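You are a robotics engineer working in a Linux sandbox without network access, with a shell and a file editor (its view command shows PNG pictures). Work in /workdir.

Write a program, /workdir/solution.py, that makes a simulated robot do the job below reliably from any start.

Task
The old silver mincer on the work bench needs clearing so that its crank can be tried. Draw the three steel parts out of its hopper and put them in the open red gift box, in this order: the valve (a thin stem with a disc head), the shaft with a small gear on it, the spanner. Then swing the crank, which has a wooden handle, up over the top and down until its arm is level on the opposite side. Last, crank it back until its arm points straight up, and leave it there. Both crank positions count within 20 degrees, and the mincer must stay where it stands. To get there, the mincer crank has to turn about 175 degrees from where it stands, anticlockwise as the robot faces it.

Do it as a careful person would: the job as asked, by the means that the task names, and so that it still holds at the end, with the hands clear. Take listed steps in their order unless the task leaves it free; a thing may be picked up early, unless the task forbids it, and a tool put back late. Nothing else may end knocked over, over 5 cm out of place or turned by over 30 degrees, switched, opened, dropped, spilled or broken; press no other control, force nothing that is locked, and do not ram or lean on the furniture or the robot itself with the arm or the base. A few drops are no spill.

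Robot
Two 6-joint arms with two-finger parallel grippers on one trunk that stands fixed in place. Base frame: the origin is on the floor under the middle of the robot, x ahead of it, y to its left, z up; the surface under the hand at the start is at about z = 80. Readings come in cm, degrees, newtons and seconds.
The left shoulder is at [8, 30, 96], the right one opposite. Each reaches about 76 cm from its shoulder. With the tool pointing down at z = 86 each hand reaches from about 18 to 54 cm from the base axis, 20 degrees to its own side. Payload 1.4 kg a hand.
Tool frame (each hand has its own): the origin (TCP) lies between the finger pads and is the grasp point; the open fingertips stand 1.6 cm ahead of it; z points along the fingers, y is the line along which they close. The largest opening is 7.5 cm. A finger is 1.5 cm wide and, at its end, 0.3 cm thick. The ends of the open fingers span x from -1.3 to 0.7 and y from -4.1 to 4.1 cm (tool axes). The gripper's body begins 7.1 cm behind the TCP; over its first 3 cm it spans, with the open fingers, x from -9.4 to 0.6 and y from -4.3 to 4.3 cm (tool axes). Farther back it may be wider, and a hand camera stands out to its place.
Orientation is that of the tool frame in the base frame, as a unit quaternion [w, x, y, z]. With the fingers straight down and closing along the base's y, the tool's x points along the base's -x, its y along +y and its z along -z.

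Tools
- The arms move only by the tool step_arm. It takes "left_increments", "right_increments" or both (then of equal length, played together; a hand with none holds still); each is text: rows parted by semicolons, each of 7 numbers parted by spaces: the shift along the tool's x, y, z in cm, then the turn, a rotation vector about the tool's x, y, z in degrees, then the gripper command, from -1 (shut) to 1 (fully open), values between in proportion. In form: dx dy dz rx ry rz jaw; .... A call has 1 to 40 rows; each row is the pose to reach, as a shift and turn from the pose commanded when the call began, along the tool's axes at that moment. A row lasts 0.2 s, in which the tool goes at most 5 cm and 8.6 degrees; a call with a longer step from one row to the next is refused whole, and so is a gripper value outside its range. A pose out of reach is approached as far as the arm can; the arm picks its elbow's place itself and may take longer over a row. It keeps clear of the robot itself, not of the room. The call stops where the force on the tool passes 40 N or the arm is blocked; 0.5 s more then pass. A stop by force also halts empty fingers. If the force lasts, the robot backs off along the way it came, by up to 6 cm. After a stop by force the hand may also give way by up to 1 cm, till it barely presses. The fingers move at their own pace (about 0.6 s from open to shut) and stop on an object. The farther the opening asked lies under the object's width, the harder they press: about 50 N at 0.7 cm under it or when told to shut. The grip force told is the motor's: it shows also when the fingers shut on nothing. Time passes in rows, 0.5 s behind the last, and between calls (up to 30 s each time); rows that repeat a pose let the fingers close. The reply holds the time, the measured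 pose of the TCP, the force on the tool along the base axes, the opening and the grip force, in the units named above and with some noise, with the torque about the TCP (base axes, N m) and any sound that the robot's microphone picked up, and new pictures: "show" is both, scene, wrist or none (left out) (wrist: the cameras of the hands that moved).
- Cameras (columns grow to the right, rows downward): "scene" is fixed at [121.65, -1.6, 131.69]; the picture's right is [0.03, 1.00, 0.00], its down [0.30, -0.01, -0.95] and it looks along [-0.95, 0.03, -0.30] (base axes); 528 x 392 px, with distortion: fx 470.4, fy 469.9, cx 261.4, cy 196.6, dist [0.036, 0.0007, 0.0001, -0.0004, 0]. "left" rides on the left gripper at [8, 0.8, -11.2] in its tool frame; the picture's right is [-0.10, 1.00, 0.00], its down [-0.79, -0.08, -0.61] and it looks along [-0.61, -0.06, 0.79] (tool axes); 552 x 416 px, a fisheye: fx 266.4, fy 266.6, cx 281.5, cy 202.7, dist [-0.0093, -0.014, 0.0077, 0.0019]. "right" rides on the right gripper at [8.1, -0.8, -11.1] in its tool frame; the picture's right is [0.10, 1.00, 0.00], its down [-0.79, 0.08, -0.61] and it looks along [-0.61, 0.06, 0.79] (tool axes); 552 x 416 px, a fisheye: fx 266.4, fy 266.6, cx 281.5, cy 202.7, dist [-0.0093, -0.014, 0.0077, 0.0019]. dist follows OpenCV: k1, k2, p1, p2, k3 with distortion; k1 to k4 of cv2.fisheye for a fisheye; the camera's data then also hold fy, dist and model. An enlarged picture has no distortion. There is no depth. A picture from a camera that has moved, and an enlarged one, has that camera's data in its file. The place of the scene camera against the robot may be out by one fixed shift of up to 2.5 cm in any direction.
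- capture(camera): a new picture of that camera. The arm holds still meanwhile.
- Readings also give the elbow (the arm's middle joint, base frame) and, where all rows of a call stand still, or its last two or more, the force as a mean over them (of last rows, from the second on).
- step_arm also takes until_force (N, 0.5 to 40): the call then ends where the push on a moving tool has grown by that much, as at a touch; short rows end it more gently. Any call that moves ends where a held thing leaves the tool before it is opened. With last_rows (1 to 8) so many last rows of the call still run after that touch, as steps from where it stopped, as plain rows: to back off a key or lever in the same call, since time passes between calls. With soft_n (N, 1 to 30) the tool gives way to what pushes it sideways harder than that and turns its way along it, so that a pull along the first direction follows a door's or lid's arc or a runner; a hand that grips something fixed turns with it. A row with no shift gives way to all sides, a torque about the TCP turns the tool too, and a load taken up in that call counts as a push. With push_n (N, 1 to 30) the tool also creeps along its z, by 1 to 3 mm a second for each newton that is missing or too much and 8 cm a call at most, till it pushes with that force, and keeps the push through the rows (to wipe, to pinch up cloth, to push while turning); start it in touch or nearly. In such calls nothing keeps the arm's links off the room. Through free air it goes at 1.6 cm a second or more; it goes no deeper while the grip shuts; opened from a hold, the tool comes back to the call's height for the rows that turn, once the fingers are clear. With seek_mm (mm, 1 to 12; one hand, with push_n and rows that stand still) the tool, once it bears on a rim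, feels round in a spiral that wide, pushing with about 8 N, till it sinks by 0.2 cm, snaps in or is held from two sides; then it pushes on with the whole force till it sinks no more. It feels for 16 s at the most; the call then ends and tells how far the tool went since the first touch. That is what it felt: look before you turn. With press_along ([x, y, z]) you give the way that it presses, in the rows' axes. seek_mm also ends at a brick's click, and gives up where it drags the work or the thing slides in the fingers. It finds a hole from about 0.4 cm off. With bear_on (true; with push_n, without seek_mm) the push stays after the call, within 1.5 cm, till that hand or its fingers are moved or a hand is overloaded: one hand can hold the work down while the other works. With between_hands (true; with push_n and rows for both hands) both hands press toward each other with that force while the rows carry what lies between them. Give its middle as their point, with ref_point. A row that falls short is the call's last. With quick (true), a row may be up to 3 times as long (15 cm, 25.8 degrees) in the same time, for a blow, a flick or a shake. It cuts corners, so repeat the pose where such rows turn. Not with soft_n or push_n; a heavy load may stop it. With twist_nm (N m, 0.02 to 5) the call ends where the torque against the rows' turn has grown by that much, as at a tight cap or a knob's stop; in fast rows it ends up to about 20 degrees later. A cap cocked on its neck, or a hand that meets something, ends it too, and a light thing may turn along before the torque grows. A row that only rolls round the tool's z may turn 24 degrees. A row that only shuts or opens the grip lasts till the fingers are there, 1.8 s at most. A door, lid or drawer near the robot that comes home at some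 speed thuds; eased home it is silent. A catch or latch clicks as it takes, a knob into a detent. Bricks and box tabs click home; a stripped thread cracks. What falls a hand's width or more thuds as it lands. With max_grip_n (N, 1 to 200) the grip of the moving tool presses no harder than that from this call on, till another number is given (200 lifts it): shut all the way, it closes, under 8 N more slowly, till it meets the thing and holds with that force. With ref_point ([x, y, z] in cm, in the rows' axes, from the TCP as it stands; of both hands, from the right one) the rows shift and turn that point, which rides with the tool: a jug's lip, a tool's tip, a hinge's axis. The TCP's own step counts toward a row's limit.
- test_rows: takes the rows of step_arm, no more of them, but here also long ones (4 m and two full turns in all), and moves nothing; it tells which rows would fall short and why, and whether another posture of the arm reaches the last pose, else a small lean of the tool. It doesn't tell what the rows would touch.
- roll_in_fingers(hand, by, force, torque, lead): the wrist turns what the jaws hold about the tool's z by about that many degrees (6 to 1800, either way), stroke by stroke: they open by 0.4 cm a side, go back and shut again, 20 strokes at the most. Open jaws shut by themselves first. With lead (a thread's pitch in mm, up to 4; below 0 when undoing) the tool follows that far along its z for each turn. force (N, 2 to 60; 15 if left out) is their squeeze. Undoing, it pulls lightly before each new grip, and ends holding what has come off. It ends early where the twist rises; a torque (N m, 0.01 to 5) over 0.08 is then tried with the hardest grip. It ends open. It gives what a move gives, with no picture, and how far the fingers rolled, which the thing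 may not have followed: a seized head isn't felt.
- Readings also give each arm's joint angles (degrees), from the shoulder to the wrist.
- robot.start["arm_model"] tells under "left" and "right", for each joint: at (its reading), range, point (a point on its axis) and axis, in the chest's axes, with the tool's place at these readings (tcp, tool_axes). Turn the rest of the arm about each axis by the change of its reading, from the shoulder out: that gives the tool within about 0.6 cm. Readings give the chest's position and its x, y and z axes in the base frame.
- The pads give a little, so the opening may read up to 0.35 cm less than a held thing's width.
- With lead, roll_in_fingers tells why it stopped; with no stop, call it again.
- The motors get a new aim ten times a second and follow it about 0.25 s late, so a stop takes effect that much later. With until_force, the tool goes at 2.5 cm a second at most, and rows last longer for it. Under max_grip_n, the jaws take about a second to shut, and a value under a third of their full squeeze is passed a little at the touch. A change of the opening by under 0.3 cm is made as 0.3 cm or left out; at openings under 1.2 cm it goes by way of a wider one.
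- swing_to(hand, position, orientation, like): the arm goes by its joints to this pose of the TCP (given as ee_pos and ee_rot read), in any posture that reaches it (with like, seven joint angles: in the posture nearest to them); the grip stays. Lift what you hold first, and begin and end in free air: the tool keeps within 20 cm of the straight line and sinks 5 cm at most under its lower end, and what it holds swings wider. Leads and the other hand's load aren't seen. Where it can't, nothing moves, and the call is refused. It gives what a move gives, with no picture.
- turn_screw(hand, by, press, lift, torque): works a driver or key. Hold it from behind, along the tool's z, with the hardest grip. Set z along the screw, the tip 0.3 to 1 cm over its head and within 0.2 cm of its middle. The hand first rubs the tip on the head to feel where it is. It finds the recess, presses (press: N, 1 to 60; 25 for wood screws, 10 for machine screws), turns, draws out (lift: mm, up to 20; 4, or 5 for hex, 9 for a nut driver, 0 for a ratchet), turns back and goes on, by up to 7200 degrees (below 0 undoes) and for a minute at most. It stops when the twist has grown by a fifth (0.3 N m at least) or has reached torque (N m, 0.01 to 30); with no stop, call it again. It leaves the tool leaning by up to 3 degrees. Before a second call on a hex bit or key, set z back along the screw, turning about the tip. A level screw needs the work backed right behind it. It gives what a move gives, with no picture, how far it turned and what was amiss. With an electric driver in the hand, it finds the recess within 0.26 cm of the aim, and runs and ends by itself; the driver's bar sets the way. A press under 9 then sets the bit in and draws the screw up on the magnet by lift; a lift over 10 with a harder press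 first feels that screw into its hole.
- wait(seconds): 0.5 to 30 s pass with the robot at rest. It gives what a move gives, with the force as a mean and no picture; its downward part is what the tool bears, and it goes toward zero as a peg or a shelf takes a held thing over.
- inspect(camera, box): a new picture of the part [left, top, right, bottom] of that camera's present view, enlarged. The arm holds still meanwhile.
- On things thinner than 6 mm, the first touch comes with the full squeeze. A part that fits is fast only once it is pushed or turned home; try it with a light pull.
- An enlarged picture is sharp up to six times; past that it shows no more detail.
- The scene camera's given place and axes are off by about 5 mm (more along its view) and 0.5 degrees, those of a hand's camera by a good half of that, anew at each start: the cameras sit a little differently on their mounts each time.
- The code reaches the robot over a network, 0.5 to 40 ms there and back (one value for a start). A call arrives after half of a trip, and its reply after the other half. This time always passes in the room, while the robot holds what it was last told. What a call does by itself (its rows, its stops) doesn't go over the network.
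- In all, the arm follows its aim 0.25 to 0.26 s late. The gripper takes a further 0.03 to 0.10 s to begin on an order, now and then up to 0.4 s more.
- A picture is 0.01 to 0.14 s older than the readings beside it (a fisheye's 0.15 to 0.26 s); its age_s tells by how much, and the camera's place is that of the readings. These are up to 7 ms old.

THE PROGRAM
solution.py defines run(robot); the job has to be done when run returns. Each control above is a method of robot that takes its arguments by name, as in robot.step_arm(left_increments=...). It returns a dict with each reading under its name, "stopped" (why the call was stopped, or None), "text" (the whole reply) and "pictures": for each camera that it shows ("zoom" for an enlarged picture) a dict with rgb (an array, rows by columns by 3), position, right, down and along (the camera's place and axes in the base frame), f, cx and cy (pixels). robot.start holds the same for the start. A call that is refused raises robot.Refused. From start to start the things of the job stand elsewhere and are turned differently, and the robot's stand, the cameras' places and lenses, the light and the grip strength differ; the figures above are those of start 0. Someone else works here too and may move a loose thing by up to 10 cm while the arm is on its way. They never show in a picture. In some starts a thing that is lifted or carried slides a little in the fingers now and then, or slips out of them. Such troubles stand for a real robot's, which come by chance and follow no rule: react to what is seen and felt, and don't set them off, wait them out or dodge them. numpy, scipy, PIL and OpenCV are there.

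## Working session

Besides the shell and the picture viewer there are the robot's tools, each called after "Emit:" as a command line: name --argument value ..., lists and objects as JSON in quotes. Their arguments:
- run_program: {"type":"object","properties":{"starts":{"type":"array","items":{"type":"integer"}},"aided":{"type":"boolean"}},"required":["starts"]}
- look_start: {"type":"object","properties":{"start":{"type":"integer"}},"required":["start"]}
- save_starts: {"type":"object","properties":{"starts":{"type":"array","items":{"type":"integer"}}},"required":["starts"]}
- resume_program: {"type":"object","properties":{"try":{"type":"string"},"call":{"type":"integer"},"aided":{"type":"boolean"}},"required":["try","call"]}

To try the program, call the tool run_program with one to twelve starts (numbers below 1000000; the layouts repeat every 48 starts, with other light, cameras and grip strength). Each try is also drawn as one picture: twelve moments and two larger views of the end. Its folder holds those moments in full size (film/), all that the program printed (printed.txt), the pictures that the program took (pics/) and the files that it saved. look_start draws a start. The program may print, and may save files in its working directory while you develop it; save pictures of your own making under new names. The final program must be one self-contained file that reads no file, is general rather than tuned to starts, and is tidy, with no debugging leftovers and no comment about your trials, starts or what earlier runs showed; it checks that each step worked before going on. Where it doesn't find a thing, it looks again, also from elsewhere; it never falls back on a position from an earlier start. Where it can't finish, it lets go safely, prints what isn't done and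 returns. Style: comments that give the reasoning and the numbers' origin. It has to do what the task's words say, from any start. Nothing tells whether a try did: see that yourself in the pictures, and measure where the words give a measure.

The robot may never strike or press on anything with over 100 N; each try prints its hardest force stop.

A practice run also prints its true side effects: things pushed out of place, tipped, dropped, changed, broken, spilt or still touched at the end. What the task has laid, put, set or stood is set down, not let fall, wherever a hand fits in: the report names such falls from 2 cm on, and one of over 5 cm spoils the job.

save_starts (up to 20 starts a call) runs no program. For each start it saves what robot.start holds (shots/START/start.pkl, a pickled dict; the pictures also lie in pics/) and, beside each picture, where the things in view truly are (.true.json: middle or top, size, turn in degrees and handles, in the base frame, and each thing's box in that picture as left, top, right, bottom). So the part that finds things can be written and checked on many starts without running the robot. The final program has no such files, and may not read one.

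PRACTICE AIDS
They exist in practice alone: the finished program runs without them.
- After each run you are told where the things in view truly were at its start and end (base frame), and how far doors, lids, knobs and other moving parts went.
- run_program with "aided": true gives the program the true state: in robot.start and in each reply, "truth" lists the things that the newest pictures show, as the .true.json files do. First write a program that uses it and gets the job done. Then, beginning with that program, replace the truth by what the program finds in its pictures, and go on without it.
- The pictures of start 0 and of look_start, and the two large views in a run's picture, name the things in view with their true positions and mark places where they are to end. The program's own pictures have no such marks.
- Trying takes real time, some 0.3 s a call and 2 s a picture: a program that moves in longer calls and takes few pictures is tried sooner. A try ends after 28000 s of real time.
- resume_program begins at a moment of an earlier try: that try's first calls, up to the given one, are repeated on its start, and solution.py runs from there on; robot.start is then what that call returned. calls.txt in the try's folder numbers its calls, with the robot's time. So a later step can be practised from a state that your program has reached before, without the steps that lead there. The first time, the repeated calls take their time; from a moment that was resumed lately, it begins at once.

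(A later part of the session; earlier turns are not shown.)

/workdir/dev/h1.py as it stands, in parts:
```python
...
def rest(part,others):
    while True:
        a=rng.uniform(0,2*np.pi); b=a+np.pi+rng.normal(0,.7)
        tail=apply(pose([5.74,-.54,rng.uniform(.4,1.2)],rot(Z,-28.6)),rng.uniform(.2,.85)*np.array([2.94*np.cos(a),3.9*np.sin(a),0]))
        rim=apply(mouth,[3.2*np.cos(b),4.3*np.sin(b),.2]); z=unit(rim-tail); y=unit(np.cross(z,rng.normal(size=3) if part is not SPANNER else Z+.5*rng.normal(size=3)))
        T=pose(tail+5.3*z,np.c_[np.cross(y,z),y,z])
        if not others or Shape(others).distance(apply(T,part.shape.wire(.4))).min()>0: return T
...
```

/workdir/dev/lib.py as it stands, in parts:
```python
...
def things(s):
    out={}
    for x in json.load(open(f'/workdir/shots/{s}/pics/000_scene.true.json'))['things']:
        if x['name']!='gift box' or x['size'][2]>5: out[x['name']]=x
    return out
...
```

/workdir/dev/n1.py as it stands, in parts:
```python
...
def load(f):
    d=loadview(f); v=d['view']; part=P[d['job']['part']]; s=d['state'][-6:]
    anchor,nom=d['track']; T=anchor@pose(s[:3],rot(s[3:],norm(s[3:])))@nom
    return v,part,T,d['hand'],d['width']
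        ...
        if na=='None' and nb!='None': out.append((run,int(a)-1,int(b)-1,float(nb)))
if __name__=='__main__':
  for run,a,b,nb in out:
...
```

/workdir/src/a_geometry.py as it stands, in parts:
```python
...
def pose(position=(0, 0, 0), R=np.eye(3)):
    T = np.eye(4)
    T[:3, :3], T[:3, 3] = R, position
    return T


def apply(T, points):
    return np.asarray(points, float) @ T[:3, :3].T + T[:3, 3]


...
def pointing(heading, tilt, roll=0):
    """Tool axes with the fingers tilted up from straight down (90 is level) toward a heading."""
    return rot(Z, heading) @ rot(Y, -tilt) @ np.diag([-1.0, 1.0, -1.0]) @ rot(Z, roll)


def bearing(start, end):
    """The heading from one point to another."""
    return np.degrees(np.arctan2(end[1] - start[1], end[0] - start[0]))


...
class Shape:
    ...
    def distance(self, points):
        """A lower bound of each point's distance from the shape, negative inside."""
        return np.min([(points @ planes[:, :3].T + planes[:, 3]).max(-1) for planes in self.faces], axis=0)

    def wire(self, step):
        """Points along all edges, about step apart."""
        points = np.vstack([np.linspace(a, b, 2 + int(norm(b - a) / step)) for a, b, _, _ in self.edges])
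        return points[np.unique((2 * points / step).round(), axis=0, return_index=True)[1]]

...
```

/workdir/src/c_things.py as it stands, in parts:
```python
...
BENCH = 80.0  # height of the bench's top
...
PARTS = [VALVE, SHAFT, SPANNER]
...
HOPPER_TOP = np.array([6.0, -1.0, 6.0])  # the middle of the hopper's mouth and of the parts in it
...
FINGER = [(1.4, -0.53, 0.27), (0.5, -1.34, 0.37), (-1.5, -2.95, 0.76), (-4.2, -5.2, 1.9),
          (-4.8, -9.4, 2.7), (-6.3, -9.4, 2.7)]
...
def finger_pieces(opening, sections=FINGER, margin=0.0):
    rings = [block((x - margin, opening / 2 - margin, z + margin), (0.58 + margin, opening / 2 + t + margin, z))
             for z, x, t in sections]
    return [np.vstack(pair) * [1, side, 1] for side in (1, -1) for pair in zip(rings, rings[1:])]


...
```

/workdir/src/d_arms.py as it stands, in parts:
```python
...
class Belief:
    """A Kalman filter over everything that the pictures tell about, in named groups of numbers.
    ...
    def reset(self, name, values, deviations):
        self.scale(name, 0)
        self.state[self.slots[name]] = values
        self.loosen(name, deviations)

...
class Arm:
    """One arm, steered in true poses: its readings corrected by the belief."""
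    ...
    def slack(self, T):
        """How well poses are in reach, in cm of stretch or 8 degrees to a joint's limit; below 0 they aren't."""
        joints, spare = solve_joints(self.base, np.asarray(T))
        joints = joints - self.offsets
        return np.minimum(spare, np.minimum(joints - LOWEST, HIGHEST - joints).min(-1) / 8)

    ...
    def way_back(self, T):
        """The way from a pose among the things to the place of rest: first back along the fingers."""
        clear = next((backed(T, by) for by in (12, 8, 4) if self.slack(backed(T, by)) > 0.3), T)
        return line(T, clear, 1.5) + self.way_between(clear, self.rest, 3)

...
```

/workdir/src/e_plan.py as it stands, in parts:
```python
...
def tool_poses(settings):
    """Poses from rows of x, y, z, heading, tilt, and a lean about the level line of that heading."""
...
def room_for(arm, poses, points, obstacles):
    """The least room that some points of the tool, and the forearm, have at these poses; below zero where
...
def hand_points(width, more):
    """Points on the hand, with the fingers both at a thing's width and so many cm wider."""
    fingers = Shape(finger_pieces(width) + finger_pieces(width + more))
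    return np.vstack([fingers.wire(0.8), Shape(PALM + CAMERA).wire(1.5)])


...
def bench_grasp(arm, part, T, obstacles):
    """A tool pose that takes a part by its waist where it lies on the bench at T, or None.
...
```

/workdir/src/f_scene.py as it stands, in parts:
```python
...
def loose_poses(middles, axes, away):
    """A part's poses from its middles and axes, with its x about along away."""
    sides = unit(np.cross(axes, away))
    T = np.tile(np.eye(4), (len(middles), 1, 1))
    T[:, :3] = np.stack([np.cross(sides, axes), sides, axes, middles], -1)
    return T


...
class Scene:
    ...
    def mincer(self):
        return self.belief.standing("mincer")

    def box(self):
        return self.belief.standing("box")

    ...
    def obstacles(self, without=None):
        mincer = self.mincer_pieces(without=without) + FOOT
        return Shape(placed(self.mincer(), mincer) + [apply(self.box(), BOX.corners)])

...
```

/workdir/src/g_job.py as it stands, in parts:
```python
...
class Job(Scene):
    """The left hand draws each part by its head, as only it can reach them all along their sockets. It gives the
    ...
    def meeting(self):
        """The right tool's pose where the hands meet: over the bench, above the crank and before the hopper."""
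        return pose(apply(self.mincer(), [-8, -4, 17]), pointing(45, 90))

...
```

View /tmp/m.png

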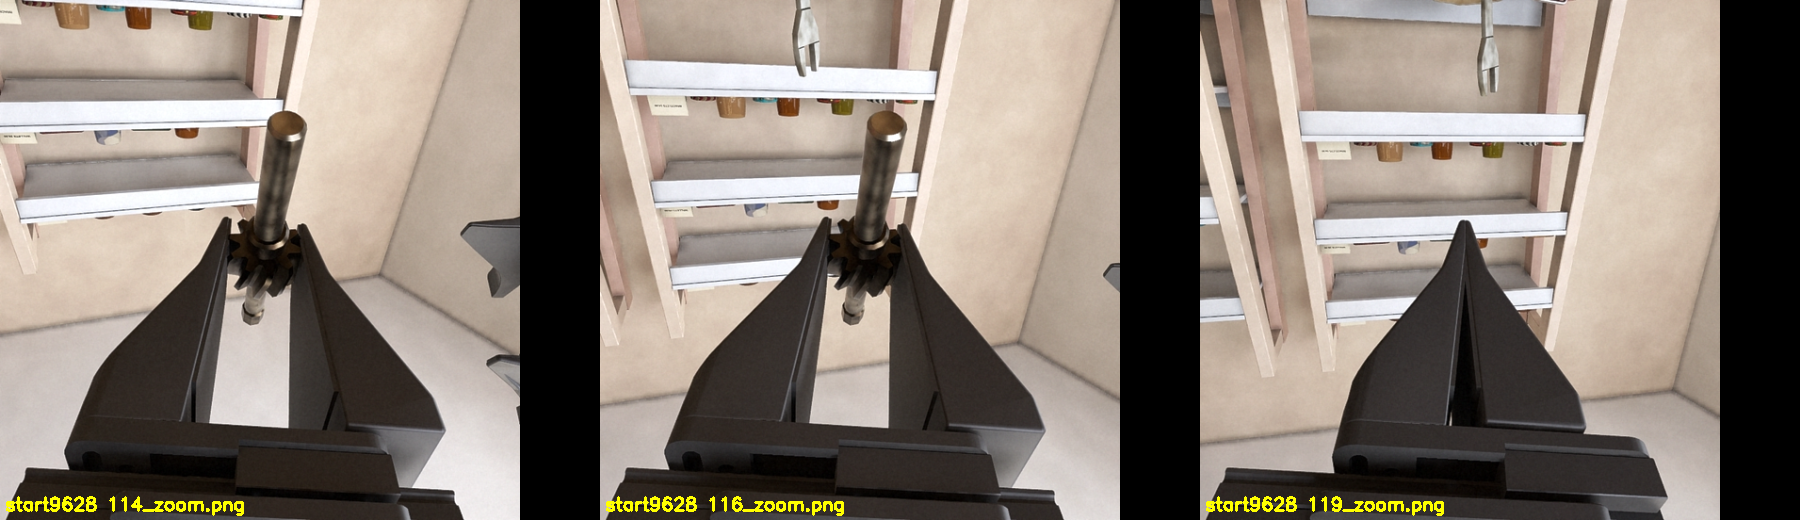

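```bash
cd /workdir; cat dev/lib.py; ls dev; cat dev/x_slip.py dev/x_slip2.py; cat src/z_debug.py; cat src/a_geometry.py
```

```text
"""load the sources for offline tests"""
import sys,glob,os,pickle,json
sys.path.insert(0,'/workdir/dev')
from mont import mont
_g={'__name__':'offline'}
for f in sorted(glob.glob('/workdir/src/[a-y]_*.py')): exec(compile(open(f).read(),f,'exec'),_g)
_src=open('/workdir/src/z_debug.py').read()
exec(_src[_src.index('def overlay'):_src.index('_fit = fit')]+_src[_src.index('def truth'):],_g)
globals().update({k:v for k,v in _g.items() if not k.startswith('__')})
np.set_printoptions(suppress=True,precision=2,linewidth=170)
def start(s): return pickle.load(open(f'/workdir/shots/{s}/start.pkl','rb'))
def things(s):
    out={}
    for x in json.load(open(f'/workdir/shots/{s}/pics/000_scene.true.json'))['things']:
        if x['name']!='gift box' or x['size'][2]>5: out[x['name']]=x
    return out
def loadview(f):
    d=pickle.load(open(f,'rb')); v=View.__new__(View); v.__dict__.update(d['view'],maps={}); v.shades=blurred(np.log(v.rgb.astype(np.float32)+25),0.9); d['view']=v; return d
class Fake:
    def __init__(s,n): s.start=start(n)
arm.py
ba.py
base.py
build.sh
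c1.py
e1.py
e2.py
e3.py
e4.py
e5.py
e6.py
final.sh
fs.py
grid.py
h1.py
h2.py
handerr.pkl
k1.py
lib.py
m.png
m1.png
m2.png
mk.sh
model.py
model2.py
mont.py
n1.py
n1.txt
par.pkl
r1.py
r9.py
rect.py
scenes0.png
scenes1.png
scenes2.png
shift.pkl
show.py
sm.py
solution_011.py
solution_030.py
solution_033.py
solution_039.py
t1.py
t2.py
t3.py
t4.py
t5.py
t6.py
t7.py
t8.py
tri.py
u1.py
u10.py
u11.py
u12.py
u2.py
u3.py
u4.py
u5.py
u6.py
u7.py
u8.py
u9.py
vis.py
x_draw.py
x_head.py
x_move.py
x_slip.py
x_slip2.py

# practice fault: each part is let go once at a random moment of its carry
_send2 = Arm.send
_F = dict(rng=None, rows={}, due={})
def send2(self, aims, **kw):
    j = _JOB[0] if _JOB else None
    if j and self.laden and j.part is not None:
        if _F['rng'] is None: _F['rng'] = np.random.default_rng(int(self.robot.start['pictures']['scene']['rgb'].astype(int).sum()) + SALT)
        n = j.part.name
        due = _F['due'].setdefault(n, int(_F['rng'].integers(1, 36))); done = _F['rows'].get(n, 0)
        _F['rows'][n] = done + len(aims)
        if done < due <= done + len(aims):
            _send2(self, aims[:due - done], **kw)
            log('FAULT drop', n, self.side, 'row', due, 'at', j.part_pose()[:3, 3])
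            self.robot.step_arm(**{self.side + '_increments': '0 0 0 0 0 0 %.2f' % ((self.width + 1.5) / 3.75 - 1)})
            self.robot.wait(seconds=1)
            return _send2(self, [self.aim])
    return _send2(self, aims, **kw)
Arm.send = send2
SALT = 5

# practice fault: each part is let go once while it is drawn, at a random height
_send2 = Arm.send
_F = dict(rng=None, due={}, z0={}, done=set())
def send2(self, aims, **kw):
    j = _JOB[0] if _JOB else None
    names = [f.name for f in traceback.extract_stack()]
    if j and 'draw' in names and self.opening == 0 and 'shut_on' not in names and j.part.name not in _F['done']:
        if _F['rng'] is None: _F['rng'] = np.random.default_rng(int(self.robot.start['pictures']['scene']['rgb'].astype(int).sum()) + SALT)
        n = j.part.name
        due = _F['due'].setdefault(n, _F['rng'].uniform(3.5, 9)); z0 = _F['z0'].setdefault(n, self.pose[2, 3])
        zs = [tool_pose(self.base, a - (self.aim - self.joints) + self.offsets)[2, 3] - z0 for a in aims]
        k = next((i for i, z in enumerate(zs) if z > due), None)
        if k is not None:
            _send2(self, aims[:k + 1], **kw); _F['done'].add(n)
            log('FAULT drop', n, self.side, 'risen %.1f' % (self.pose[2, 3] - z0))
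            self.robot.step_arm(**{self.side + '_increments': '0 0 0 0 0 0 %.2f' % ((self.width + 1.0) / 3.75 - 1)})
            self.robot.wait(seconds=1)
            _send2(self, [self.aim])
            if self.width < 0.1: raise Trouble('the held thing left the tool')
            log('FAULT regripped'); return True
    return _send2(self, aims, **kw)
Arm.send = send2
SALT = 0


# ======== development hooks (never part of the final file)
import pickle, time, os, traceback
np.set_printoptions(suppress=True, precision=2, linewidth=170)
_LOG = None; _N = [0]; _KEEP = []
def log(*a):
    global _LOG
    if _LOG is None: _LOG = open('log.txt', 'w')
    print(*a, file=_LOG, flush=True)
def overlay(view, items, flip=True):
    im = view.rgb[..., ::-1].copy()
    for shape, T, col, screens in items:
        m = Match(view, shape, T, np.zeros(3), screens, np.zeros(6)); m.sample(3)
        for u in m.trace()[1]:
            if 0 <= u[0] < im.shape[1] - 1 and 0 <= u[1] < im.shape[0] - 1: im[int(u[1] + .5), int(u[0] + .5)] = col
    return im[::-1, ::-1].copy() if flip else im
_fit = fit
def fit(view, shape, guess, centre, doubt, screens=(), **kw):
    t = time.time(); m = _fit(view, shape, guess, centre, doubt, screens, **kw)
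    names = [f.name for f in traceback.extract_stack()[:-1]]
    if names[-1] == 'score' or kw.get('finalists') == 3: return m
    who = [n for n in names if n not in ('sight', '<listcomp>', '<genexpr>', 'best_fit', '<lambda>')][-1]
    _N[0] += 1
    if who == 'search_part': log('DIST %d %.2f' % (_N[0], m.distinctness()), m.pose[:3, 3])
    log('  fit %d %s q %.2f n %d score %.0f d %s %s chi %.1f (%.1fs)' % (_N[0], who, m.quality, m.count, m.score, m.d[:3], np.degrees(m.d[3:]), m.d @ inv(doubt) @ m.d, time.time() - t))
    if SAVE and who in ('search_part', 'see_loose'): pickle.dump(dict(pose=m.pose, points=m.points, along=m.along, q=m.quality, who=who), open('m%03d.pkl' % _N[0], 'wb'))
    if SAVE:
        im = overlay(view, [(shape, m.pose, (0, 255, 0), screens)])
        cv2.putText(im, '%d %s %.2f' % (_N[0], who, m.quality), (3, 14), 0, .5, (255, 255, 0), 1); cv2.imwrite('f%03d.jpg' % _N[0], im, [1, 93])
    return m
SAVE = __name__ != 'offline'
_send, _move, _look = Arm.send, Arm.move, Arm.look
def send(self, aims, **kw):
    try: ok = _send(self, aims, **kw)
    except Trouble as t: log('STOP', t, self.pose[:3, 3]); raise
    r = self.reply; s = self.side
    snd = [l for l in r['text'].split('\n') if 'sound' in l.lower() or 'heard' in l.lower()]
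    log('    %6.1f %s n%d p %s w %.2f/%.1f g %.0f F %s lead %s %s %s' % (r['clock'], s[0], len(aims), self.pose[:3, 3], self.width, self.opening, r[s + '_grasp_force'], np.array(r[s + '_wrist_force']), self.aim - self.joints, r['stopped'] or '', snd or ''))
    if not ok: log('REACH', [f.name for f in traceback.extract_stack()[-5:-1]], self.joints, [l[-70:] for l in r['text'].split('\n') if 'out of reach' in l])
    if snd: log('HEARD', snd)
    return ok
def move(self, goal, *a, **kw):
    _move(self, goal, *a, **kw); e = nudge_between(goal, self.pose, goal[:3, 3])
    log('  move', self.side, traceback.extract_stack()[-2].name, goal[:3, 3], 'err', e[:3], '%.1f' % np.degrees(norm(e[3:])), 'slack %.1f' % self.slack(goal))
def look(self, *a, **kw):
    v = _look(self, *a, **kw)
    if KEEP:
        _N[0] += 1
        who = [f.name for f in traceback.extract_stack()[:-1] if f.name != 'close_up'][-1]
        pickle.dump(dict(view={k: x for k, x in v.__dict__.items() if k not in ('maps', 'shades')}, hand=self.pose, joints=self.joints, width=self.width, side=self.side, who=who, state=self.belief.state.copy(), truth=_TRUTH.copy(), cov=self.belief.covariance.copy(), arms=_JOB and {a.side: (a.joints, a.width, a.mount, a.laden, a.lens.pose) for a in (_JOB[0].left, _JOB[0].right)}, track=_JOB and _JOB[0].part and (_JOB[0].anchor(), _JOB[0].nominal), job=_JOB and dict(seats={p.name: T for p, T in _JOB[0].seats.items()}, part=_JOB[0].part and _JOB[0].part.name)), open('v%03d.pkl' % _N[0], 'wb'))
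    return v
KEEP = True
_TRUTH, _JOB = {}, []
_init = Job.__init__
def _job_init(self, robot):
    for n in ('capture', 'inspect'):
        def g(_f=getattr(robot, n), **kw):
            r = _f(**kw); _TRUTH.clear(); _TRUTH.update({x['name']: x for x in r.get('truth', []) if x['name'] in ('engine valve', 'pinion shaft', 'old spanner')}); return r
        try: setattr(robot, n, g)
        except Exception: pass
    _init(self, robot); _JOB.append(self)
Job.__init__ = _job_init
Arm.send, Arm.move, Arm.look = send, move, look
def _trace(name, after):
    f = getattr(Job, name)
    def g(self, *a, **kw):
        log('> ' + name, *[getattr(x, 'name', getattr(x, 'side', x if np.ndim(x) < 2 and not callable(x) else '')) for x in a])
        try: r = f(self, *a, **kw)
        except Exception as t: log('TROUBLE in', name, repr(t)); raise
        if after: log('NOTE', name, after(self, r, *a))
        return r
    setattr(Job, name, g)
_held = lambda j, arm: nudge_between(np.eye(4), inv(j.nominal) @ inv(arm.pose) @ j.part_pose(), np.zeros(3)) * [1, 1, 1, 57, 57, 57]
_where = lambda j: '%s at %s axis %s' % (j.part.name, j.part_pose()[:3, 3], j.part_pose()[:3, 2])
for _n, _a in dict(survey=lambda j, r: (j.belief['mincer'], j.angle(), j.belief['box']), draw=None, ease_out=None, hand_over=None, lay=None, pick_up=None, set_down=lambda j, r, a: _where(j), show_part=None,
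        find_part=lambda j, r, p: (_where(j), 'laid' if p in j.laid else 'seated' if p in j.seats else 'bench'), search_hopper=None, search_box_for=None, search_bench=None,
        search_floor=lambda j, r, p: (r, j.laid.get(p, np.eye(4))[:3, 3]), measure_in_right=lambda j, r: _held(j, j.right), laying=lambda j, r, *a: round(r[1], 2),
        seems_slid=lambda j, r: (round(norm(j.ends_seen[-1] - unit(min(apply(inv(j.right.pose @ j.right.mount @ j.right.lens.pose) @ j.part_pose(), [5 * Z, -5 * Z]), key=norm))), 3), r), descend=lambda j, r, way, to: round(j.height() - to, 1),
        find_crank=lambda j, r, a: round(j.angle(), 1), swing=lambda j, r, a, h, to: (round(to), round(j.angle(), 1)), push_crank=lambda j, r, g: round(j.angle(), 1), lift_crank=None, give_up=None).items(): _trace(_n, _a)
def truth(r, name):
    for x in r.get('truth', []):
        if x['name'] == name and (name != 'gift box' or x['size'][2] > 5): return x
"""Clears a mincer's hopper into a gift box, then swings its crank over to level and back to upright.

The arms are soft and their readings are off by more than a part is thick, so everything is steered by the hand
cameras. Outlines of known shapes are fitted to the pictures (View, fit); each fit tells where a thing stands and
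how far an arm is from its readings (Belief, Arm). Ways into the box and grasps of fallen parts are planned from
those shapes (Laying, roomiest). Scene holds the ways to look for things, and Job the steps, each with its check.
"""

from functools import partial
from itertools import product

import cv2
import numpy as np
from numpy.linalg import inv, norm
from scipy.spatial import ConvexHull
from scipy.spatial.transform import Rotation

# ------------------------------------------------------------------ geometry
# Lengths are in cm and angles in degrees; a pose is a 4 x 4 matrix.

X, Y, Z = np.eye(3)


def unit(v):
    return v / (norm(v, axis=-1, keepdims=True) + 1e-12)


def rot(axis, degrees):
    return Rotation.from_rotvec(unit(axis) * np.radians(degrees)).as_matrix()


def turn_of(R):
    """The rotation vector of R, in degrees."""
    return np.degrees(Rotation.from_matrix(R).as_rotvec())


def pose(position=(0, 0, 0), R=np.eye(3)):
    T = np.eye(4)
    T[:3, :3], T[:3, 3] = R, position
    return T


def apply(T, points):
    return np.asarray(points, float) @ T[:3, :3].T + T[:3, 3]


def shifted(T, by):
    return pose(by) @ T


def backed(T, distance):
    """The tool pose T, drawn back along its fingers."""
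    return T @ pose([0, 0, -distance])


def nudged(T, d, centre):
    """T turned by the rotation vector d[3:] (radians) about centre and shifted by d[:3]."""
    R = Rotation.from_rotvec(d[3:]).as_matrix()
    return pose(centre + d[:3] - R @ centre, R) @ T


def nudge_between(A, B, centre):
    """The nudge about centre that takes A to B."""
    E = B @ inv(A)
    return np.r_[apply(E, centre) - centre, np.radians(turn_of(E[:3, :3]))]


def spread(shift, turn, centre, pivot=None, axes=np.eye(3)):
    """Covariance of a nudge about centre, from standard deviations along and about axes through pivot."""
    lever = np.zeros(3) if pivot is None else centre - pivot
    A = np.block([[axes, np.cross(axes.T, lever).T], [np.zeros((3, 3)), axes]])
    return A @ np.diag(np.r_[shift * np.ones(3), np.radians(turn) * np.ones(3)] ** 2) @ A.T


def line(A, B, step, turn=6.0):
    """Poses on the straight way from A to B, without A."""
    by = turn_of(A[:3, :3].T @ B[:3, :3])
    shift = B[:3, 3] - A[:3, 3]
    n = int(max(1, np.ceil(norm(shift) / step), np.ceil(norm(by) / turn)))
    return [pose(A[:3, 3] + shift * k / n, A[:3, :3] @ rot(by, norm(by) * k / n)) for k in range(1, n + 1)]


def pointing(heading, tilt, roll=0):
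    """Tool axes with the fingers tilted up from straight down (90 is level) toward a heading."""
    return rot(Z, heading) @ rot(Y, -tilt) @ np.diag([-1.0, 1.0, -1.0]) @ rot(Z, roll)


def bearing(start, end):
    """The heading from one point to another."""
    return np.degrees(np.arctan2(end[1] - start[1], end[0] - start[0]))


def lathe(profile, sides=12):
    """Corners of a body of revolution about z, from (z, radius) pairs."""
    angles = np.arange(sides) * 2 * np.pi / sides
    grow = 2 / (1 + np.cos(np.pi / sides))  # so that the polygon is as wide as the circle on average
    return np.array([[grow * r * np.cos(a), grow * r * np.sin(a), z] for z, r in profile for a in angles])


def plate(outline, thickness):
    """Corners of a plate in the yz plane, from (z, y) pairs."""
    return np.array([[x, y, z] for z, y in outline for x in (-thickness / 2, thickness / 2)])


def block(low, high):
    return np.array([[x, y, z] for x in (low[0], high[0]) for y in (low[1], high[1]) for z in (low[2], high[2])])


def placed(T, pieces):
    return [apply(T, piece) for piece in pieces]


class Shape:
    """A union of convex pieces, each given by its corners. Below the height cut, its outline isn't the thing's."""

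    def __init__(self, pieces, cut=-np.inf):
        self.pieces, self.cut = pieces, cut
        self.corners = np.vstack(pieces)
        self.faces, edges = [], []
        for corners in pieces:
            hull = ConvexHull(corners)
            planes = hull.equations
            self.faces.append(planes[np.unique(planes.round(4), axis=0, return_index=True)[1]])
            for i, (triangle, neighbours) in enumerate(zip(hull.simplices, hull.neighbors)):
                for k, j in enumerate(neighbours):
                    if j > i and planes[i, :3] @ planes[j, :3] < 0.99999:
                        a, b = np.delete(triangle, k)
                        edges.append([corners[a], corners[b], planes[i, :3], planes[j, :3]])
        self.edges = np.array(edges)  # two ends and the normals of the two faces

    def first_hit(self, eye, rays):
        """How far each ray from eye goes until it meets the shape."""
        nearest = np.full(len(rays), np.inf)
        for planes in self.faces:
            slope = rays @ planes[:, :3].T
            t = -(planes[:, :3] @ eye + planes[:, 3]) / np.where(np.abs(slope) < 1e-9, 1e-9, slope)
            enter, leave = np.where(slope < 0, t, 0).max(1), np.where(slope >= 0, t, np.inf).min(1)
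            nearest = np.where(enter < leave, np.minimum(nearest, enter), nearest)
        return nearest

    def distance(self, points):
        """A lower bound of each point's distance from the shape, negative inside."""
        return np.min([(points @ planes[:, :3].T + planes[:, 3]).max(-1) for planes in self.faces], axis=0)

    def wire(self, step):
        """Points along all edges, about step apart."""
        points = np.vstack([np.linspace(a, b, 2 + int(norm(b - a) / step)) for a, b, _, _ in self.edges])
        return points[np.unique((2 * points / step).round(), axis=0, return_index=True)[1]]

    def outline(self, eye, step):
        """Points on the pieces' outlines as seen from eye, step radians apart, and their directions."""
        a, b, n1, n2 = self.edges.transpose(1, 0, 2)
        rim = ((eye - a) * n1).sum(1) * ((eye - a) * n2).sum(1) < 0
        a, b, outward = a[rim], b[rim], (n1 + n2)[rim]
        lengths = norm(unit(b - eye) - unit(a - eye), axis=1)
        ends = np.cumsum(lengths)
        at = np.arange(step / 2, ends[-1], step)
        i = np.searchsorted(ends, at)
        points = b[i] + (a - b)[i] * ((ends[i] - at) / lengths[i])[:, None]
        along = unit((b - a)[i])
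        aside = unit(np.cross(along, points - eye))
        aside *= np.sign((aside * outward[i]).sum(1))[:, None]
        # An outline shows only where the eye sees past it, which also drops the seams between pieces.
        free = self.first_hit(eye, unit(points + 0.05 * aside - eye)) > norm(points - eye, axis=1) + 0.4
        return points[free], along[free]
```

```bash
cd /workdir; grep -h "mont(" dev/*.py | head -8; cat dev/u9.py | head -50; ls shots | head -60 | tr '\n' ' '
```

```text
mont([i for i in ims if i is not None],'/workdir/dev/m.png',cols,sc)
mont([gridview(45,'R','right','xz',-7.5),gridview(6,'Rf','right','yz',0)],'dev/m.png',2)
  mont(ims,'/workdir/dev/m.png',4,.7)
    mont(ims,'dev/m.png',3)
    mont(ims,'dev/m.png',int(sys.argv[1]),float(sys.argv[2]))
mont([draw(w['v'],[(S,nudge(w['T0'],w['d'],w['c']),(0,255,0),w['others'])],1) for w in sel],'dev/m.png',3,1.15)
mont(ims,'dev/m.png',3,1.1); print(sh)
mont(ims,'dev/m.png',5)
from lib import *
ims=[]
for r in sys.argv[1:]:
  run=glob.glob('../runs/%s'%r)[0]; nxt=False
  for f in sorted(glob.glob(run+'/v*.pkl')):
    d=loadview(f); v=d['view']
    if d['side']=='right' and v.fisheye and (d['who']=='lay' or nxt):
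        nxt=d['who']=='lay'
        s=d['state'][28:32]; box=pose(s[:3],rot(Z,s[3]))
        c=v.project(apply(box,[0,0,3])).astype(int).clip(0,400);
        im=np.pad(v.rgb,((150,150),(150,150),(0,0)))[c[1]+20:c[1]+280,c[0]+20:c[0]+280][::-1,::-1,::-1].copy(); cv2.putText(im,'%s %s'%(f[-7:-4],d['who']),(3,14),0,.5,(255,255,0),1); ims.append(im)
mont(ims,'m.png',6,1)
0 1 10 11 12 13 14 15 16 17 18 19 2 20 21 22 23 24 25 26 27 28 29 3 30 31 32 33 34 35 36 37 38 39 4 40 41 42 43 44 45 46 47 5 6 7 8 9 
```

```bash
cd /workdir; cat > dev/mont.py <<'E'
import sys,cv2,numpy as np
def mont(ims,out,cols,sc=1):
    ims=[cv2.resize(i,None,fx=sc,fy=sc,interpolation=cv2.INTER_AREA) for i in ims]
    h,w=max(i.shape[0] for i in ims),max(i.shape[1] for i in ims)
    ims=[np.pad(i,((0,h-i.shape[0]),(0,w-i.shape[1]),(0,0))) for i in ims]
    while len(ims)%cols: ims.append(np.zeros_like(ims[0]))
    cv2.imwrite(out,np.vstack([np.hstack(ims[i:i+cols]) for i in range(0,len(ims),cols)]))
if __name__=='__main__':
    ims=[]
    for f in sys.argv[3:]:
        im=cv2.imread(f); h,w=im.shape[:2]; s=min(520/w,440/h); im=cv2.resize(im,(int(w*s),int(h*s)),interpolation=cv2.INTER_AREA)
        cv2.putText(im,f.split('/')[-1],(5,16),0,0.55,(0,255,255),2); ims.append(im)
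    mont(ims,sys.argv[1],int(sys.argv[2]))
E
cat > dev/mc.py <<'E'
from lib import *
import lib,time
def scene(n):
    th=things(n); b=Belief()
    j=Job.__new__(Job); j.belief=b
    for side in ('left','right'):
        a=Arm.__new__(Arm); a.side=side; a.belief=b; a.base=np.array([6,30 if side=='left' else -30,96]); a.rest=pose([36,30 if side=='left' else -42,108],pointing(-10,45)); setattr(j,side,a)
    nut=th['mincer ring nut']['middle']; px,py=nut[0]-12.1,nut[1]
    b.reset('mincer',[px,py,90.7,0],0.1); bx=th['gift box']; b.reset('box',[*bx['middle'][:2],80,bx['turn']],0.1); b.reset('crank',5.7,1)
    j.left.rest[0,3]=j.right.rest[0,3]=px-14
    j.laid={}
    return j
def falls(count,seed=0):
    rng=np.random.default_rng(seed); out=[]
    while len(out)<count:
        n=int(rng.integers(48)); j=scene(n); k=int(rng.integers(3)); part=PARTS[k]
        j.seats={p:p.seat for p in PARTS[k+1:]}
        meet=j.meeting()[:3,3]; a=apply(j.mincer(),HOPPER_TOP) if rng.random()<0.35 else j.box()[:3,3]
        p=meet+(a-meet)*rng.random()+rng.normal(size=3)*5
        if p[0]<j.mincer()[0,3]-17: continue
        yaw=rng.uniform(0,360); s=np.radians(part.slope)
        T=loose_poses(np.array([[p[0],p[1],80+part.rests_at]]),np.array([[np.cos(s)*np.cos(np.radians(yaw)),np.cos(s)*np.sin(np.radians(yaw)),np.sin(s)]]),-Z)[0]
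        if j.obstacles().distance(apply(T,part.shape.wire(1.0))).min()<0: continue
        out.append((n,k,T))
    return out
def setup(n,k):
    j=scene(n); j.seats={p:p.seat for p in PARTS[k+1:]}; j.part=PARTS[k]; return j
if __name__=='__main__':
    F=falls(200); res=[]
    for n,k,T in F:
        j=setup(n,k); t=time.time(); ob=j.obstacles()
        g=next((a.side for a in (j.right,j.left) if bench_grasp(a,j.part,T,ob) is not None),None)
        res.append(g)
        if g is None: print(n,j.part.name,(inv(j.mincer())@T)[:2,3],'yaw %.0f'%bearing(0*Z,T[:3,2]),'box',(inv(j.box())@T)[:2,3],'px',j.mincer()[0,3].round(),'%.1fs'%(time.time()-t),flush=True)
    print({s:res.count(s) for s in set(res)})
E
cd dev; python -c "
from lib import *
t=things(28); print(t['mincer ring nut'],t['gift box'])"; time python mc.py
```

```text
{'name': 'mincer ring nut', 'centre': [72.3, 10.1, 90.7], 'moves': 'turns', 'axis': [1.0, 0.0, 0.0], 'pivot': [73.0, 10.1, 90.7], 'now': 0.0, 'shut_open': [0.0, 120.0], 'box': [301, 358, 359, 396]} {'name': 'gift box', 'centre': [62.7, -26.2, 84.8], 'size': [13.1, 13.1, 9.7], 'yaw': 76.0, 'tilt': 0, 'foot_top_z': [80.0, 89.7], 'box': [56, 303, 176, 397]}Traceback (most recent call last):
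  File "/workdir/dev/mc.py", line 29, in <module>
    F=falls(200); res=[]
  File "/workdir/dev/mc.py", line 16, in falls
    n=int(rng.integers(48)); j=scene(n); k=int(rng.integers(3)); part=PARTS[k]
                               ~~~~~^^^
  File "/workdir/dev/mc.py", line 8, in scene
    nut=th['mincer ring nut']['middle']; px,py=nut[0]-12.1,nut[1]
        ~~~~~~~~~~~~~~~~~~~~~^^^^^^^^^^
KeyError: 'middle'

real	0m0.279s
user	0m0.458s
sys	0m0.024s
```

```bash
cd /workdir/dev; sed -i "s/\['middle'\]/['centre']/g; s/bx\['turn'\]/bx['yaw']/" mc.py; export OMP_NUM_THREADS=1 OPENBLAS_NUM_THREADS=1; time timeout 560 python mc.py
```

```text
Traceback (most recent call last):
  File "/workdir/dev/mc.py", line 29, in <module>
    F=falls(200); res=[]
  File "/workdir/dev/mc.py", line 16, in falls
    n=int(rng.integers(48)); j=scene(n); k=int(rng.integers(3)); part=PARTS[k]
                               ~~~~~^^^
  File "/workdir/dev/mc.py", line 8, in scene
    nut=th['mincer ring nut']['centre']; px,py=nut[0]-12.1,nut[1]
        ~~^^^^^^^^^^^^^^^^^^^
KeyError: 'mincer ring nut'

real	0m0.326s
user	0m0.294s
sys	0m0.020s
```

```bash
cd /workdir/dev; python - <<'E'
from lib import *
import collections
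c=collections.Counter()
for n in range(48):
    t=things(n); c.update(t.keys())
print(c)
t=things(28)
for k,v in t.items(): print(k,v['centre'],v.get('size'))
E
```

```text
Counter({'engine valve': 48, 'gift box': 48, 'pinion shaft': 48, 'old spanner': 48, 'mincer crank': 48, 'strap drawer': 48, 'tag drawer': 48, 'ribbon bracelet': 48, 'mincer ornament': 48, 'leather key fob': 45, 'sponge': 43, 'care card': 38, 'mincer ring nut': 37, 'corded bracelet': 30, 'brown fob key ring': 27, 'box lid': 7, 'teal fob key ring': 1})
engine valve [68.3, 10.3, 97.8] [3.5, 3.5, 10.8]
gift box [62.7, -26.2, 84.8] [13.1, 13.1, 9.7]
pinion shaft [64.8, 6.8, 98.0] [2.3, 2.3, 11.3]
old spanner [67.0, 10.2, 97.5] [2.4, 0.4, 9.8]
mincer crank [57.6, -1.6, 91.9] None
tag drawer [60.7, 25.5, 66.9] None
strap drawer [60.7, -25.0, 66.9] None
ribbon bracelet [82.5, -30.0, 81.2] [6.5, 6.5, 2.5]
mincer ornament [70.8, 9.9, 87.8] [10.0, 19.8, 15.7]
corded bracelet [75.0, -39.0, 80.8] [6.5, 6.5, 1.5]
leather key fob [81.5, -20.9, 80.3] [6.1, 2.4, 0.6]
mincer ring nut [72.3, 10.1, 90.7] None
sponge [75.0, 50.0, 81.6] None
care card [73.5, -7.2, 80.1] [12.7, 7.6, 0.2]
```

```bash
cd /workdir/dev; sed -i "s/nut=th\['mincer ring nut'\]\['centre'\]; px,py=nut\[0\]-12.1,nut\[1\]/nut=th['engine valve']['centre']; px,py=nut[0]-8.1,nut[1]-0.2/" mc.py; export OMP_NUM_THREADS=1 OPENBLAS_NUM_THREADS=1; time timeout 560 python mc.py
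```

```text
35 spanner [ -2.31 -11.13] yaw 5 box [-22.69  11.32] px 65.0 0.2s
21 shaft [-4.61 -8.83] yaw -146 box [10.92 10.88] px 65.0 0.7s
30 shaft [ -1.75 -10.08] yaw -120 box [-1.61 14.23] px 60.0 0.8s
2 spanner [-4.65 -0.21] yaw 70 box [-11.92  36.92] px 65.0 0.1s
2 shaft [11.27 -7.86] yaw -13 box [ 5.62 34.87] px 65.0 0.0s
26 spanner [  7.59 -17.6 ] yaw 152 box [ -4.43 -23.79] px 60.0 0.1s
11 spanner [ -6.66 -19.02] yaw 141 box [ -1.26 -27.93] px 60.0 0.7s
47 spanner [ -5.24 -12.24] yaw 9 box [ 15.59 -27.11] px 60.0 0.4s
6 spanner [ -9.49 -14.98] yaw -153 box [-16.71   2.89] px 60.0 0.5s
14 valve [ -4.31 -17.12] yaw -20 box [-2.71 20.31] px 55.0 4.0s
44 valve [ -3.66 -12.95] yaw -15 box [-18.39  -1.11] px 65.0 1.6s
31 shaft [  0.98 -29.62] yaw -135 box [-1.1  12.85] px 65.0 0.4s
20 shaft [ -6.39 -14.04] yaw -21 box [15.43 25.62] px 60.0 1.8s
4 valve [  4.48 -11.99] yaw -14 box [17.73 23.03] px 60.0 0.8s
9 spanner [ -3.02 -14.84] yaw 5 box [27.32  9.93] px 55.0 0.5s
43 spanner [ -4.   -18.03] yaw -176 box [-10.8   23.45] px 55.0 0.4s
18 spanner [-0.5  -0.63] yaw 99 box [ 3.63 24.52] px 60.0 0.1s
27 shaft [  1.55 -10.6 ] yaw 3 box [34.21 11.74] px 60.0 0.7s
12 spanner [-13.49 -17.28] yaw -138 box [-5.93 -8.71] px 55.0 0.5s
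19 spanner [-5.38 -7.27] yaw -127 box [-5.5  23.39] px 65.0 0.2s
10 valve [ -5.2 -25.2] yaw -29 box [ 4.93 -8.26] px 60.0 2.6s
43 shaft [ -2.25 -14.17] yaw 131 box [-10.03  27.62] px 55.0 2.3s
6 valve [ -0.68 -19.96] yaw -2 box [-7.51  7.08] px 60.0 2.1s
47 spanner [ -0.16 -12.54] yaw 137 box [ 10.97 -29.23] px 60.0 0.2s
7 spanner [  4.6  -22.58] yaw 65 box [  3.06 -14.3 ] px 60.0 0.1s
12 shaft [ 0.72 -7.07] yaw 179 box [-19.85   1.9 ] px 55.0 1.5s
47 shaft [ -5.57 -18.5 ] yaw -178 box [ 12.95 -21.42] px 60.0 1.4s
28 spanner [ -4.92 -10.6 ] yaw -128 box [23.14 13.42] px 60.0 0.3s
34 spanner [ -6.8  -12.13] yaw -144 box [-12.69   6.48] px 55.0 0.6s
33 spanner [ -5.12 -14.57] yaw -164 box [-11.49  -7.01] px 60.0 0.4s
25 shaft [-2.41 -6.32] yaw 177 box [-29.29 -21.12] px 60.0 1.4s
44 spanner [-5.52 -1.53] yaw -115 box [-29.95  -1.37] px 65.0 0.1s
6 shaft [ 1.53 -9.33] yaw -147 box [-14.8   15.12] px 60.0 0.7s
9 shaft [ -4.53 -12.66] yaw 49 box [29.04 11.95] px 55.0 1.8s
6 valve [ 6.39 -8.41] yaw -156 box [-12.7   19.59] px 60.0 0.7s
14 spanner [  1.84 -22.37] yaw 138 box [ 2.11 13.81] px 55.0 0.4s
44 valve [  0.09 -15.06] yaw -166 box [-15.77   2.31] px 65.0 1.0s
12 shaft [-0.58 -3.52] yaw -34 box [-22.87  -0.38] px 55.0 1.9s
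2 shaft [ -6.25 -14.48] yaw 1 box [-8.79 22.91] px 65.0 1.0s
28 shaft [ -0.87 -19.75] yaw 27 box [15.24  7.27] px 60.0 0.9s
31 spanner [  8.35 -16.45] yaw 177 box [-1.83 27.93] px 65.0 0.0s
17 spanner [ -5.97 -20.21] yaw -67 box [ 0.77 14.07] px 60.0 0.8s
5 valve [ 0.28 -4.29] yaw 161 box [ -4.02 -33.15] px 60.0 1.8s
28 spanner [ -1.89 -10.74] yaw 172 box [23.74 10.44] px 60.0 0.3s
29 valve [ -3.74 -23.42] yaw 121 box [11.28  8.01] px 65.0 2.0s
1 valve [ -9.38 -21.1 ] yaw 156 box [-11.91   2.94] px 65.0 2.7s
45 shaft [ -2.72 -12.09] yaw 153 box [ 25.21 -11.73] px 65.0 0.5s
45 spanner [  0.07 -19.22] yaw 115 box [ 17.58 -11.25] px 65.0 0.0s
6 spanner [ -9.07 -19.52] yaw -151 box [-12.79   0.56] px 60.0 0.4s
0 valve [ 8.31 -6.04] yaw -173 box [-9.91 19.5 ] px 55.0 1.0s
38 spanner [-3.02 -4.88] yaw 90 box [35.54  6.37] px 60.0 0.2s
24 valve [ -1.93 -16.39] yaw 140 box [-10.45  -7.14] px 55.0 3.5s
22 shaft [ -1.74 -17.81] yaw -14 box [  9.19 -15.62] px 65.0 0.5s
19 spanner [  4.92 -23.94] yaw 12 box [8.53 9.71] px 65.0 0.1s
21 shaft [-1.37 -8.56] yaw 89 box [14.03  9.98] px 65.0 0.1s
13 spanner [ -2.5  -14.66] yaw 16 box [-26.44  15.89] px 55.0 0.5s
18 spanner [11.47  8.08] yaw 129 box [15.75 33.01] px 60.0 0.0s
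45 shaft [ -3.91 -19.22] yaw 30 box [19.26 -7.64] px 65.0 0.8s
26 spanner [ -5.65 -10.92] yaw -122 box [  9.44 -29.05] px 60.0 0.4s
38 spanner [ -8.65 -18.59] yaw 64 box [20.82  8.  ] px 60.0 0.5s
17 shaft [ 0.33 -7.06] yaw 101 box [ 7.75 26.87] px 60.0 0.4s
20 valve [  2.98 -18.  ] yaw 66 box [19.58 16.33] px 60.0 1.2s
5 valve [  5.6  -30.71] yaw -64 box [-7.95 -6.48] px 60.0 1.4s
14 valve [ -1.98 -18.42] yaw 121 box [-0.73 18.52] px 55.0 4.9s
1 spanner [ -9.07 -23.  ] yaw 179 box [-9.99  3.18] px 65.0 0.4s
25 spanner [ -5.83 -19.6 ] yaw 95 box [-16.72 -15.64] px 60.0 0.7s
45 shaft [-3.7  -8.89] yaw 62 box [ 28.52 -12.2 ] px 65.0 0.5s
22 valve [ -2.84 -19.25] yaw -69 box [  9.96 -13.98] px 65.0 1.9s
1 spanner [ -4.18 -17.34] yaw 17 box [-15.49   8.26] px 65.0 0.3s
45 spanner [ -4.72 -21.83] yaw 122 box [17.23 -5.81] px 65.0 0.2s
27 shaft [  7.47 -12.83] yaw -40 box [34.81  5.44] px 60.0 0.0s
24 spanner [  1.96 -12.02] yaw -130 box [-15.9   -9.27] px 55.0 0.3s
8 valve [  2.15 -13.7 ] yaw -150 box [ -0.33 -25.16] px 60.0 1.5s
18 valve [  2.06 -13.66] yaw 153 box [ 5.96 11.44] px 60.0 1.4s
30 spanner [ 3.26 -7.59] yaw -157 box [ 2.25 18.28] px 60.0 0.2s
46 shaft [ -6.15 -19.4 ] yaw 65 box [-13.04  18.34] px 65.0 1.0s
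{None: 76, 'right': 118, 'left': 6}
real	2m18.925s
user	2m15.925s
sys	0m2.208s
```

```bash
cd /workdir/dev; cat > mc2.py <<'E'
from mc import *
import collections
F=falls(200)
try: bad=pickle.load(open('bad.pkl','rb'))
except Exception:
    bad=[]
    for n,k,T in F:
        j=setup(n,k); ob=j.obstacles()
        if all(bench_grasp(a,j.part,T,ob) is None for a in (j.right,j.left)): bad.append((n,k,T))
    pickle.dump(bad,open('bad.pkl','wb'))
SPOTS={'valve':[(0,.54),(-4.4,.54),(-2.2,.54),(2.8,.54),(5.1,3.4)],'shaft':[(-.3,2.36),(-4.8,.84),(-2.8,.84),(2.8,.72),(4.8,.8)],'spanner':[(-.7,.88),(-4.2,.88),(-2.4,.88),(3.6,2.3)]}
def cands(part,T,at,w,deltas):
    axis=T[:3,2]*[1,1,0]; middle=apply(T,at*Z); heading=bearing(0*axis,axis)
    settings=np.array([[*middle,heading+turn+d,tilt,lean] for turn,d,tilt,lean in product((0,180),deltas,range(-16,45,6),range(-32,33,4))])
    poses=tool_poses(settings)
    opened,shut=(np.array([finger_pieces(width,FINGER[:2])[k]@poses[:,2,:3].T for k in (0,1)]).min(1) for width in (w+2,w))
    rise=BENCH-middle[2]-opened.min(0)
    poses[:,:3,3]+=poses[:,:3,2]*(rise/poses[:,2,2])[:,None]
    below=-(shut.max(0)+rise)
    return poses[below>0]
def feasible(arm,poses,pts,ob):
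    poses=poses[arm.slack(poses)>0.2]
    if not len(poses): return 0,0
    moved=np.float32(pts)@np.float32(poses[:,:3,:3].transpose(0,2,1))+np.float32(poses[:,None,:3,3])
    ok=moved[:,pts[:,2]<-5,2].min(1)>BENCH+.2
    poses,moved=poses[ok],moved[ok]
    if not len(poses): return 0,0
    room=np.concatenate([ob.distance(m).min(1) for m in np.array_split(moved,1+len(moved)//50)])
    good=np.argsort(-room)[:min(12,(room>0.2).sum())]
    at=[i for i in good if room_for(arm,[poses[i]],pts,ob)>0.2]
    return len(at)>0, any(room_for(arm,[poses[i],*arm.way_back(poses[i])[1::2]],pts,ob)>0.2 for i in at)
if __name__=='__main__':
  c=collections.Counter()
  for n,k,T in bad[int(sys.argv[1])::2]:
    j=setup(n,k); ob=j.obstacles(); res={}
    for name,deltas in (('al',[0]),('d20',[-20,20]),('d40',[-40,40])):
        r=[feasible(a,cands(j.part,T,at,w,deltas),hand_points(w,2),ob) for a in (j.right,j.left) for at,w in SPOTS[j.part.name]]
        res[name]=(any(x[0] for x in r),any(x[1] for x in r))
        if res[name][1]: break
    key=' '.join('%s:%d%d'%(k,*v) for k,v in res.items()); c[key]+=1
    print(n,j.part.name,(inv(j.mincer())@T)[:2,3],'yaw %.0f'%bearing(0*Z,T[:3,2]),'px',j.mincer()[0,3].round(),key,flush=True)
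  print(c)
E
export OMP_NUM_THREADS=1 OPENBLAS_NUM_THREADS=1; python -c "import mc2"; (timeout 420 python mc2.py 0 > /tmp/a0 &  timeout 420 python mc2.py 1 > /tmp/a1; wait); cat /tmp/a0 /tmp/a1 | grep -v "al:11$"
```

```text
2 shaft [11.27 -7.86] yaw -13 px 65.0 al:00 d20:00 d40:00
9 spanner [ -3.02 -14.84] yaw 5 px 55.0 al:10 d20:10 d40:11
18 spanner [-0.5  -0.63] yaw 99 px 60.0 al:00 d20:00 d40:00
12 spanner [-13.49 -17.28] yaw -138 px 55.0 al:10 d20:11
10 valve [ -5.2 -25.2] yaw -29 px 60.0 al:00 d20:11
6 valve [ -0.68 -19.96] yaw -2 px 60.0 al:00 d20:00 d40:00
7 spanner [  4.6  -22.58] yaw 65 px 60.0 al:00 d20:11
6 valve [ 6.39 -8.41] yaw -156 px 60.0 al:10 d20:10 d40:10
44 valve [  0.09 -15.06] yaw -166 px 65.0 al:00 d20:00 d40:00
31 spanner [  8.35 -16.45] yaw 177 px 65.0 al:00 d20:00 d40:00
38 spanner [-3.02 -4.88] yaw 90 px 60.0 al:00 d20:00 d40:10
18 spanner [11.47  8.08] yaw 129 px 60.0 al:00 d20:11
26 spanner [ -5.65 -10.92] yaw -122 px 60.0 al:00 d20:10 d40:11
5 valve [  5.6  -30.71] yaw -64 px 60.0 al:10 d20:11
1 spanner [ -9.07 -23.  ] yaw 179 px 65.0 al:00 d20:00 d40:11
1 spanner [ -4.18 -17.34] yaw 17 px 65.0 al:00 d20:00 d40:00
27 shaft [  7.47 -12.83] yaw -40 px 60.0 al:00 d20:10 d40:11
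8 valve [  2.15 -13.7 ] yaw -150 px 60.0 al:10 d20:10 d40:10
30 spanner [ 3.26 -7.59] yaw -157 px 60.0 al:00 d20:00 d40:10
Counter({'al:11': 19, 'al:00 d20:00 d40:00': 6, 'al:00 d20:11': 3, 'al:10 d20:11': 2, 'al:10 d20:10 d40:10': 2, 'al:00 d20:00 d40:10': 2, 'al:00 d20:10 d40:11': 2, 'al:10 d20:10 d40:11': 1, 'al:00 d20:00 d40:11': 1})
26 spanner [  7.59 -17.6 ] yaw 152 px 60.0 al:00 d20:10 d40:11
14 valve [ -4.31 -17.12] yaw -20 px 55.0 al:10 d20:11
4 valve [  4.48 -11.99] yaw -14 px 60.0 al:10 d20:10 d40:10
43 spanner [ -4.   -18.03] yaw -176 px 55.0 al:00 d20:00 d40:00
19 spanner [-5.38 -7.27] yaw -127 px 65.0 al:10 d20:11
47 spanner [ -0.16 -12.54] yaw 137 px 60.0 al:10 d20:00 d40:10
28 spanner [ -4.92 -10.6 ] yaw -128 px 60.0 al:00 d20:11
33 spanner [ -5.12 -14.57] yaw -164 px 60.0 al:00 d20:00 d40:00
44 spanner [-5.52 -1.53] yaw -115 px 65.0 al:10 d20:11
14 spanner [  1.84 -22.37] yaw 138 px 55.0 al:10 d20:10 d40:11
45 spanner [  0.07 -19.22] yaw 115 px 65.0 al:00 d20:00 d40:10
0 valve [ 8.31 -6.04] yaw -173 px 55.0 al:10 d20:00 d40:00
19 spanner [  4.92 -23.94] yaw 12 px 65.0 al:00 d20:00 d40:00
13 spanner [ -2.5  -14.66] yaw 16 px 55.0 al:00 d20:00 d40:00
20 valve [  2.98 -18.  ] yaw 66 px 60.0 al:10 d20:11
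22 valve [ -2.84 -19.25] yaw -69 px 65.0 al:00 d20:10 d40:11
45 spanner [ -4.72 -21.83] yaw 122 px 65.0 al:00 d20:10 d40:11
24 spanner [  1.96 -12.02] yaw -130 px 55.0 al:00 d20:00 d40:00
18 valve [  2.06 -13.66] yaw 153 px 60.0 al:00 d20:10 d40:10
Counter({'al:11': 19, 'al:00 d20:00 d40:00': 5, 'al:10 d20:11': 4, 'al:00 d20:10 d40:11': 3, 'al:10 d20:10 d40:10': 1, 'al:10 d20:00 d40:10': 1, 'al:00 d20:11': 1, 'al:10 d20:10 d40:11': 1, 'al:00 d20:00 d40:10': 1, 'al:10 d20:00 d40:00': 1, 'al:00 d20:10 d40:10': 1})
```

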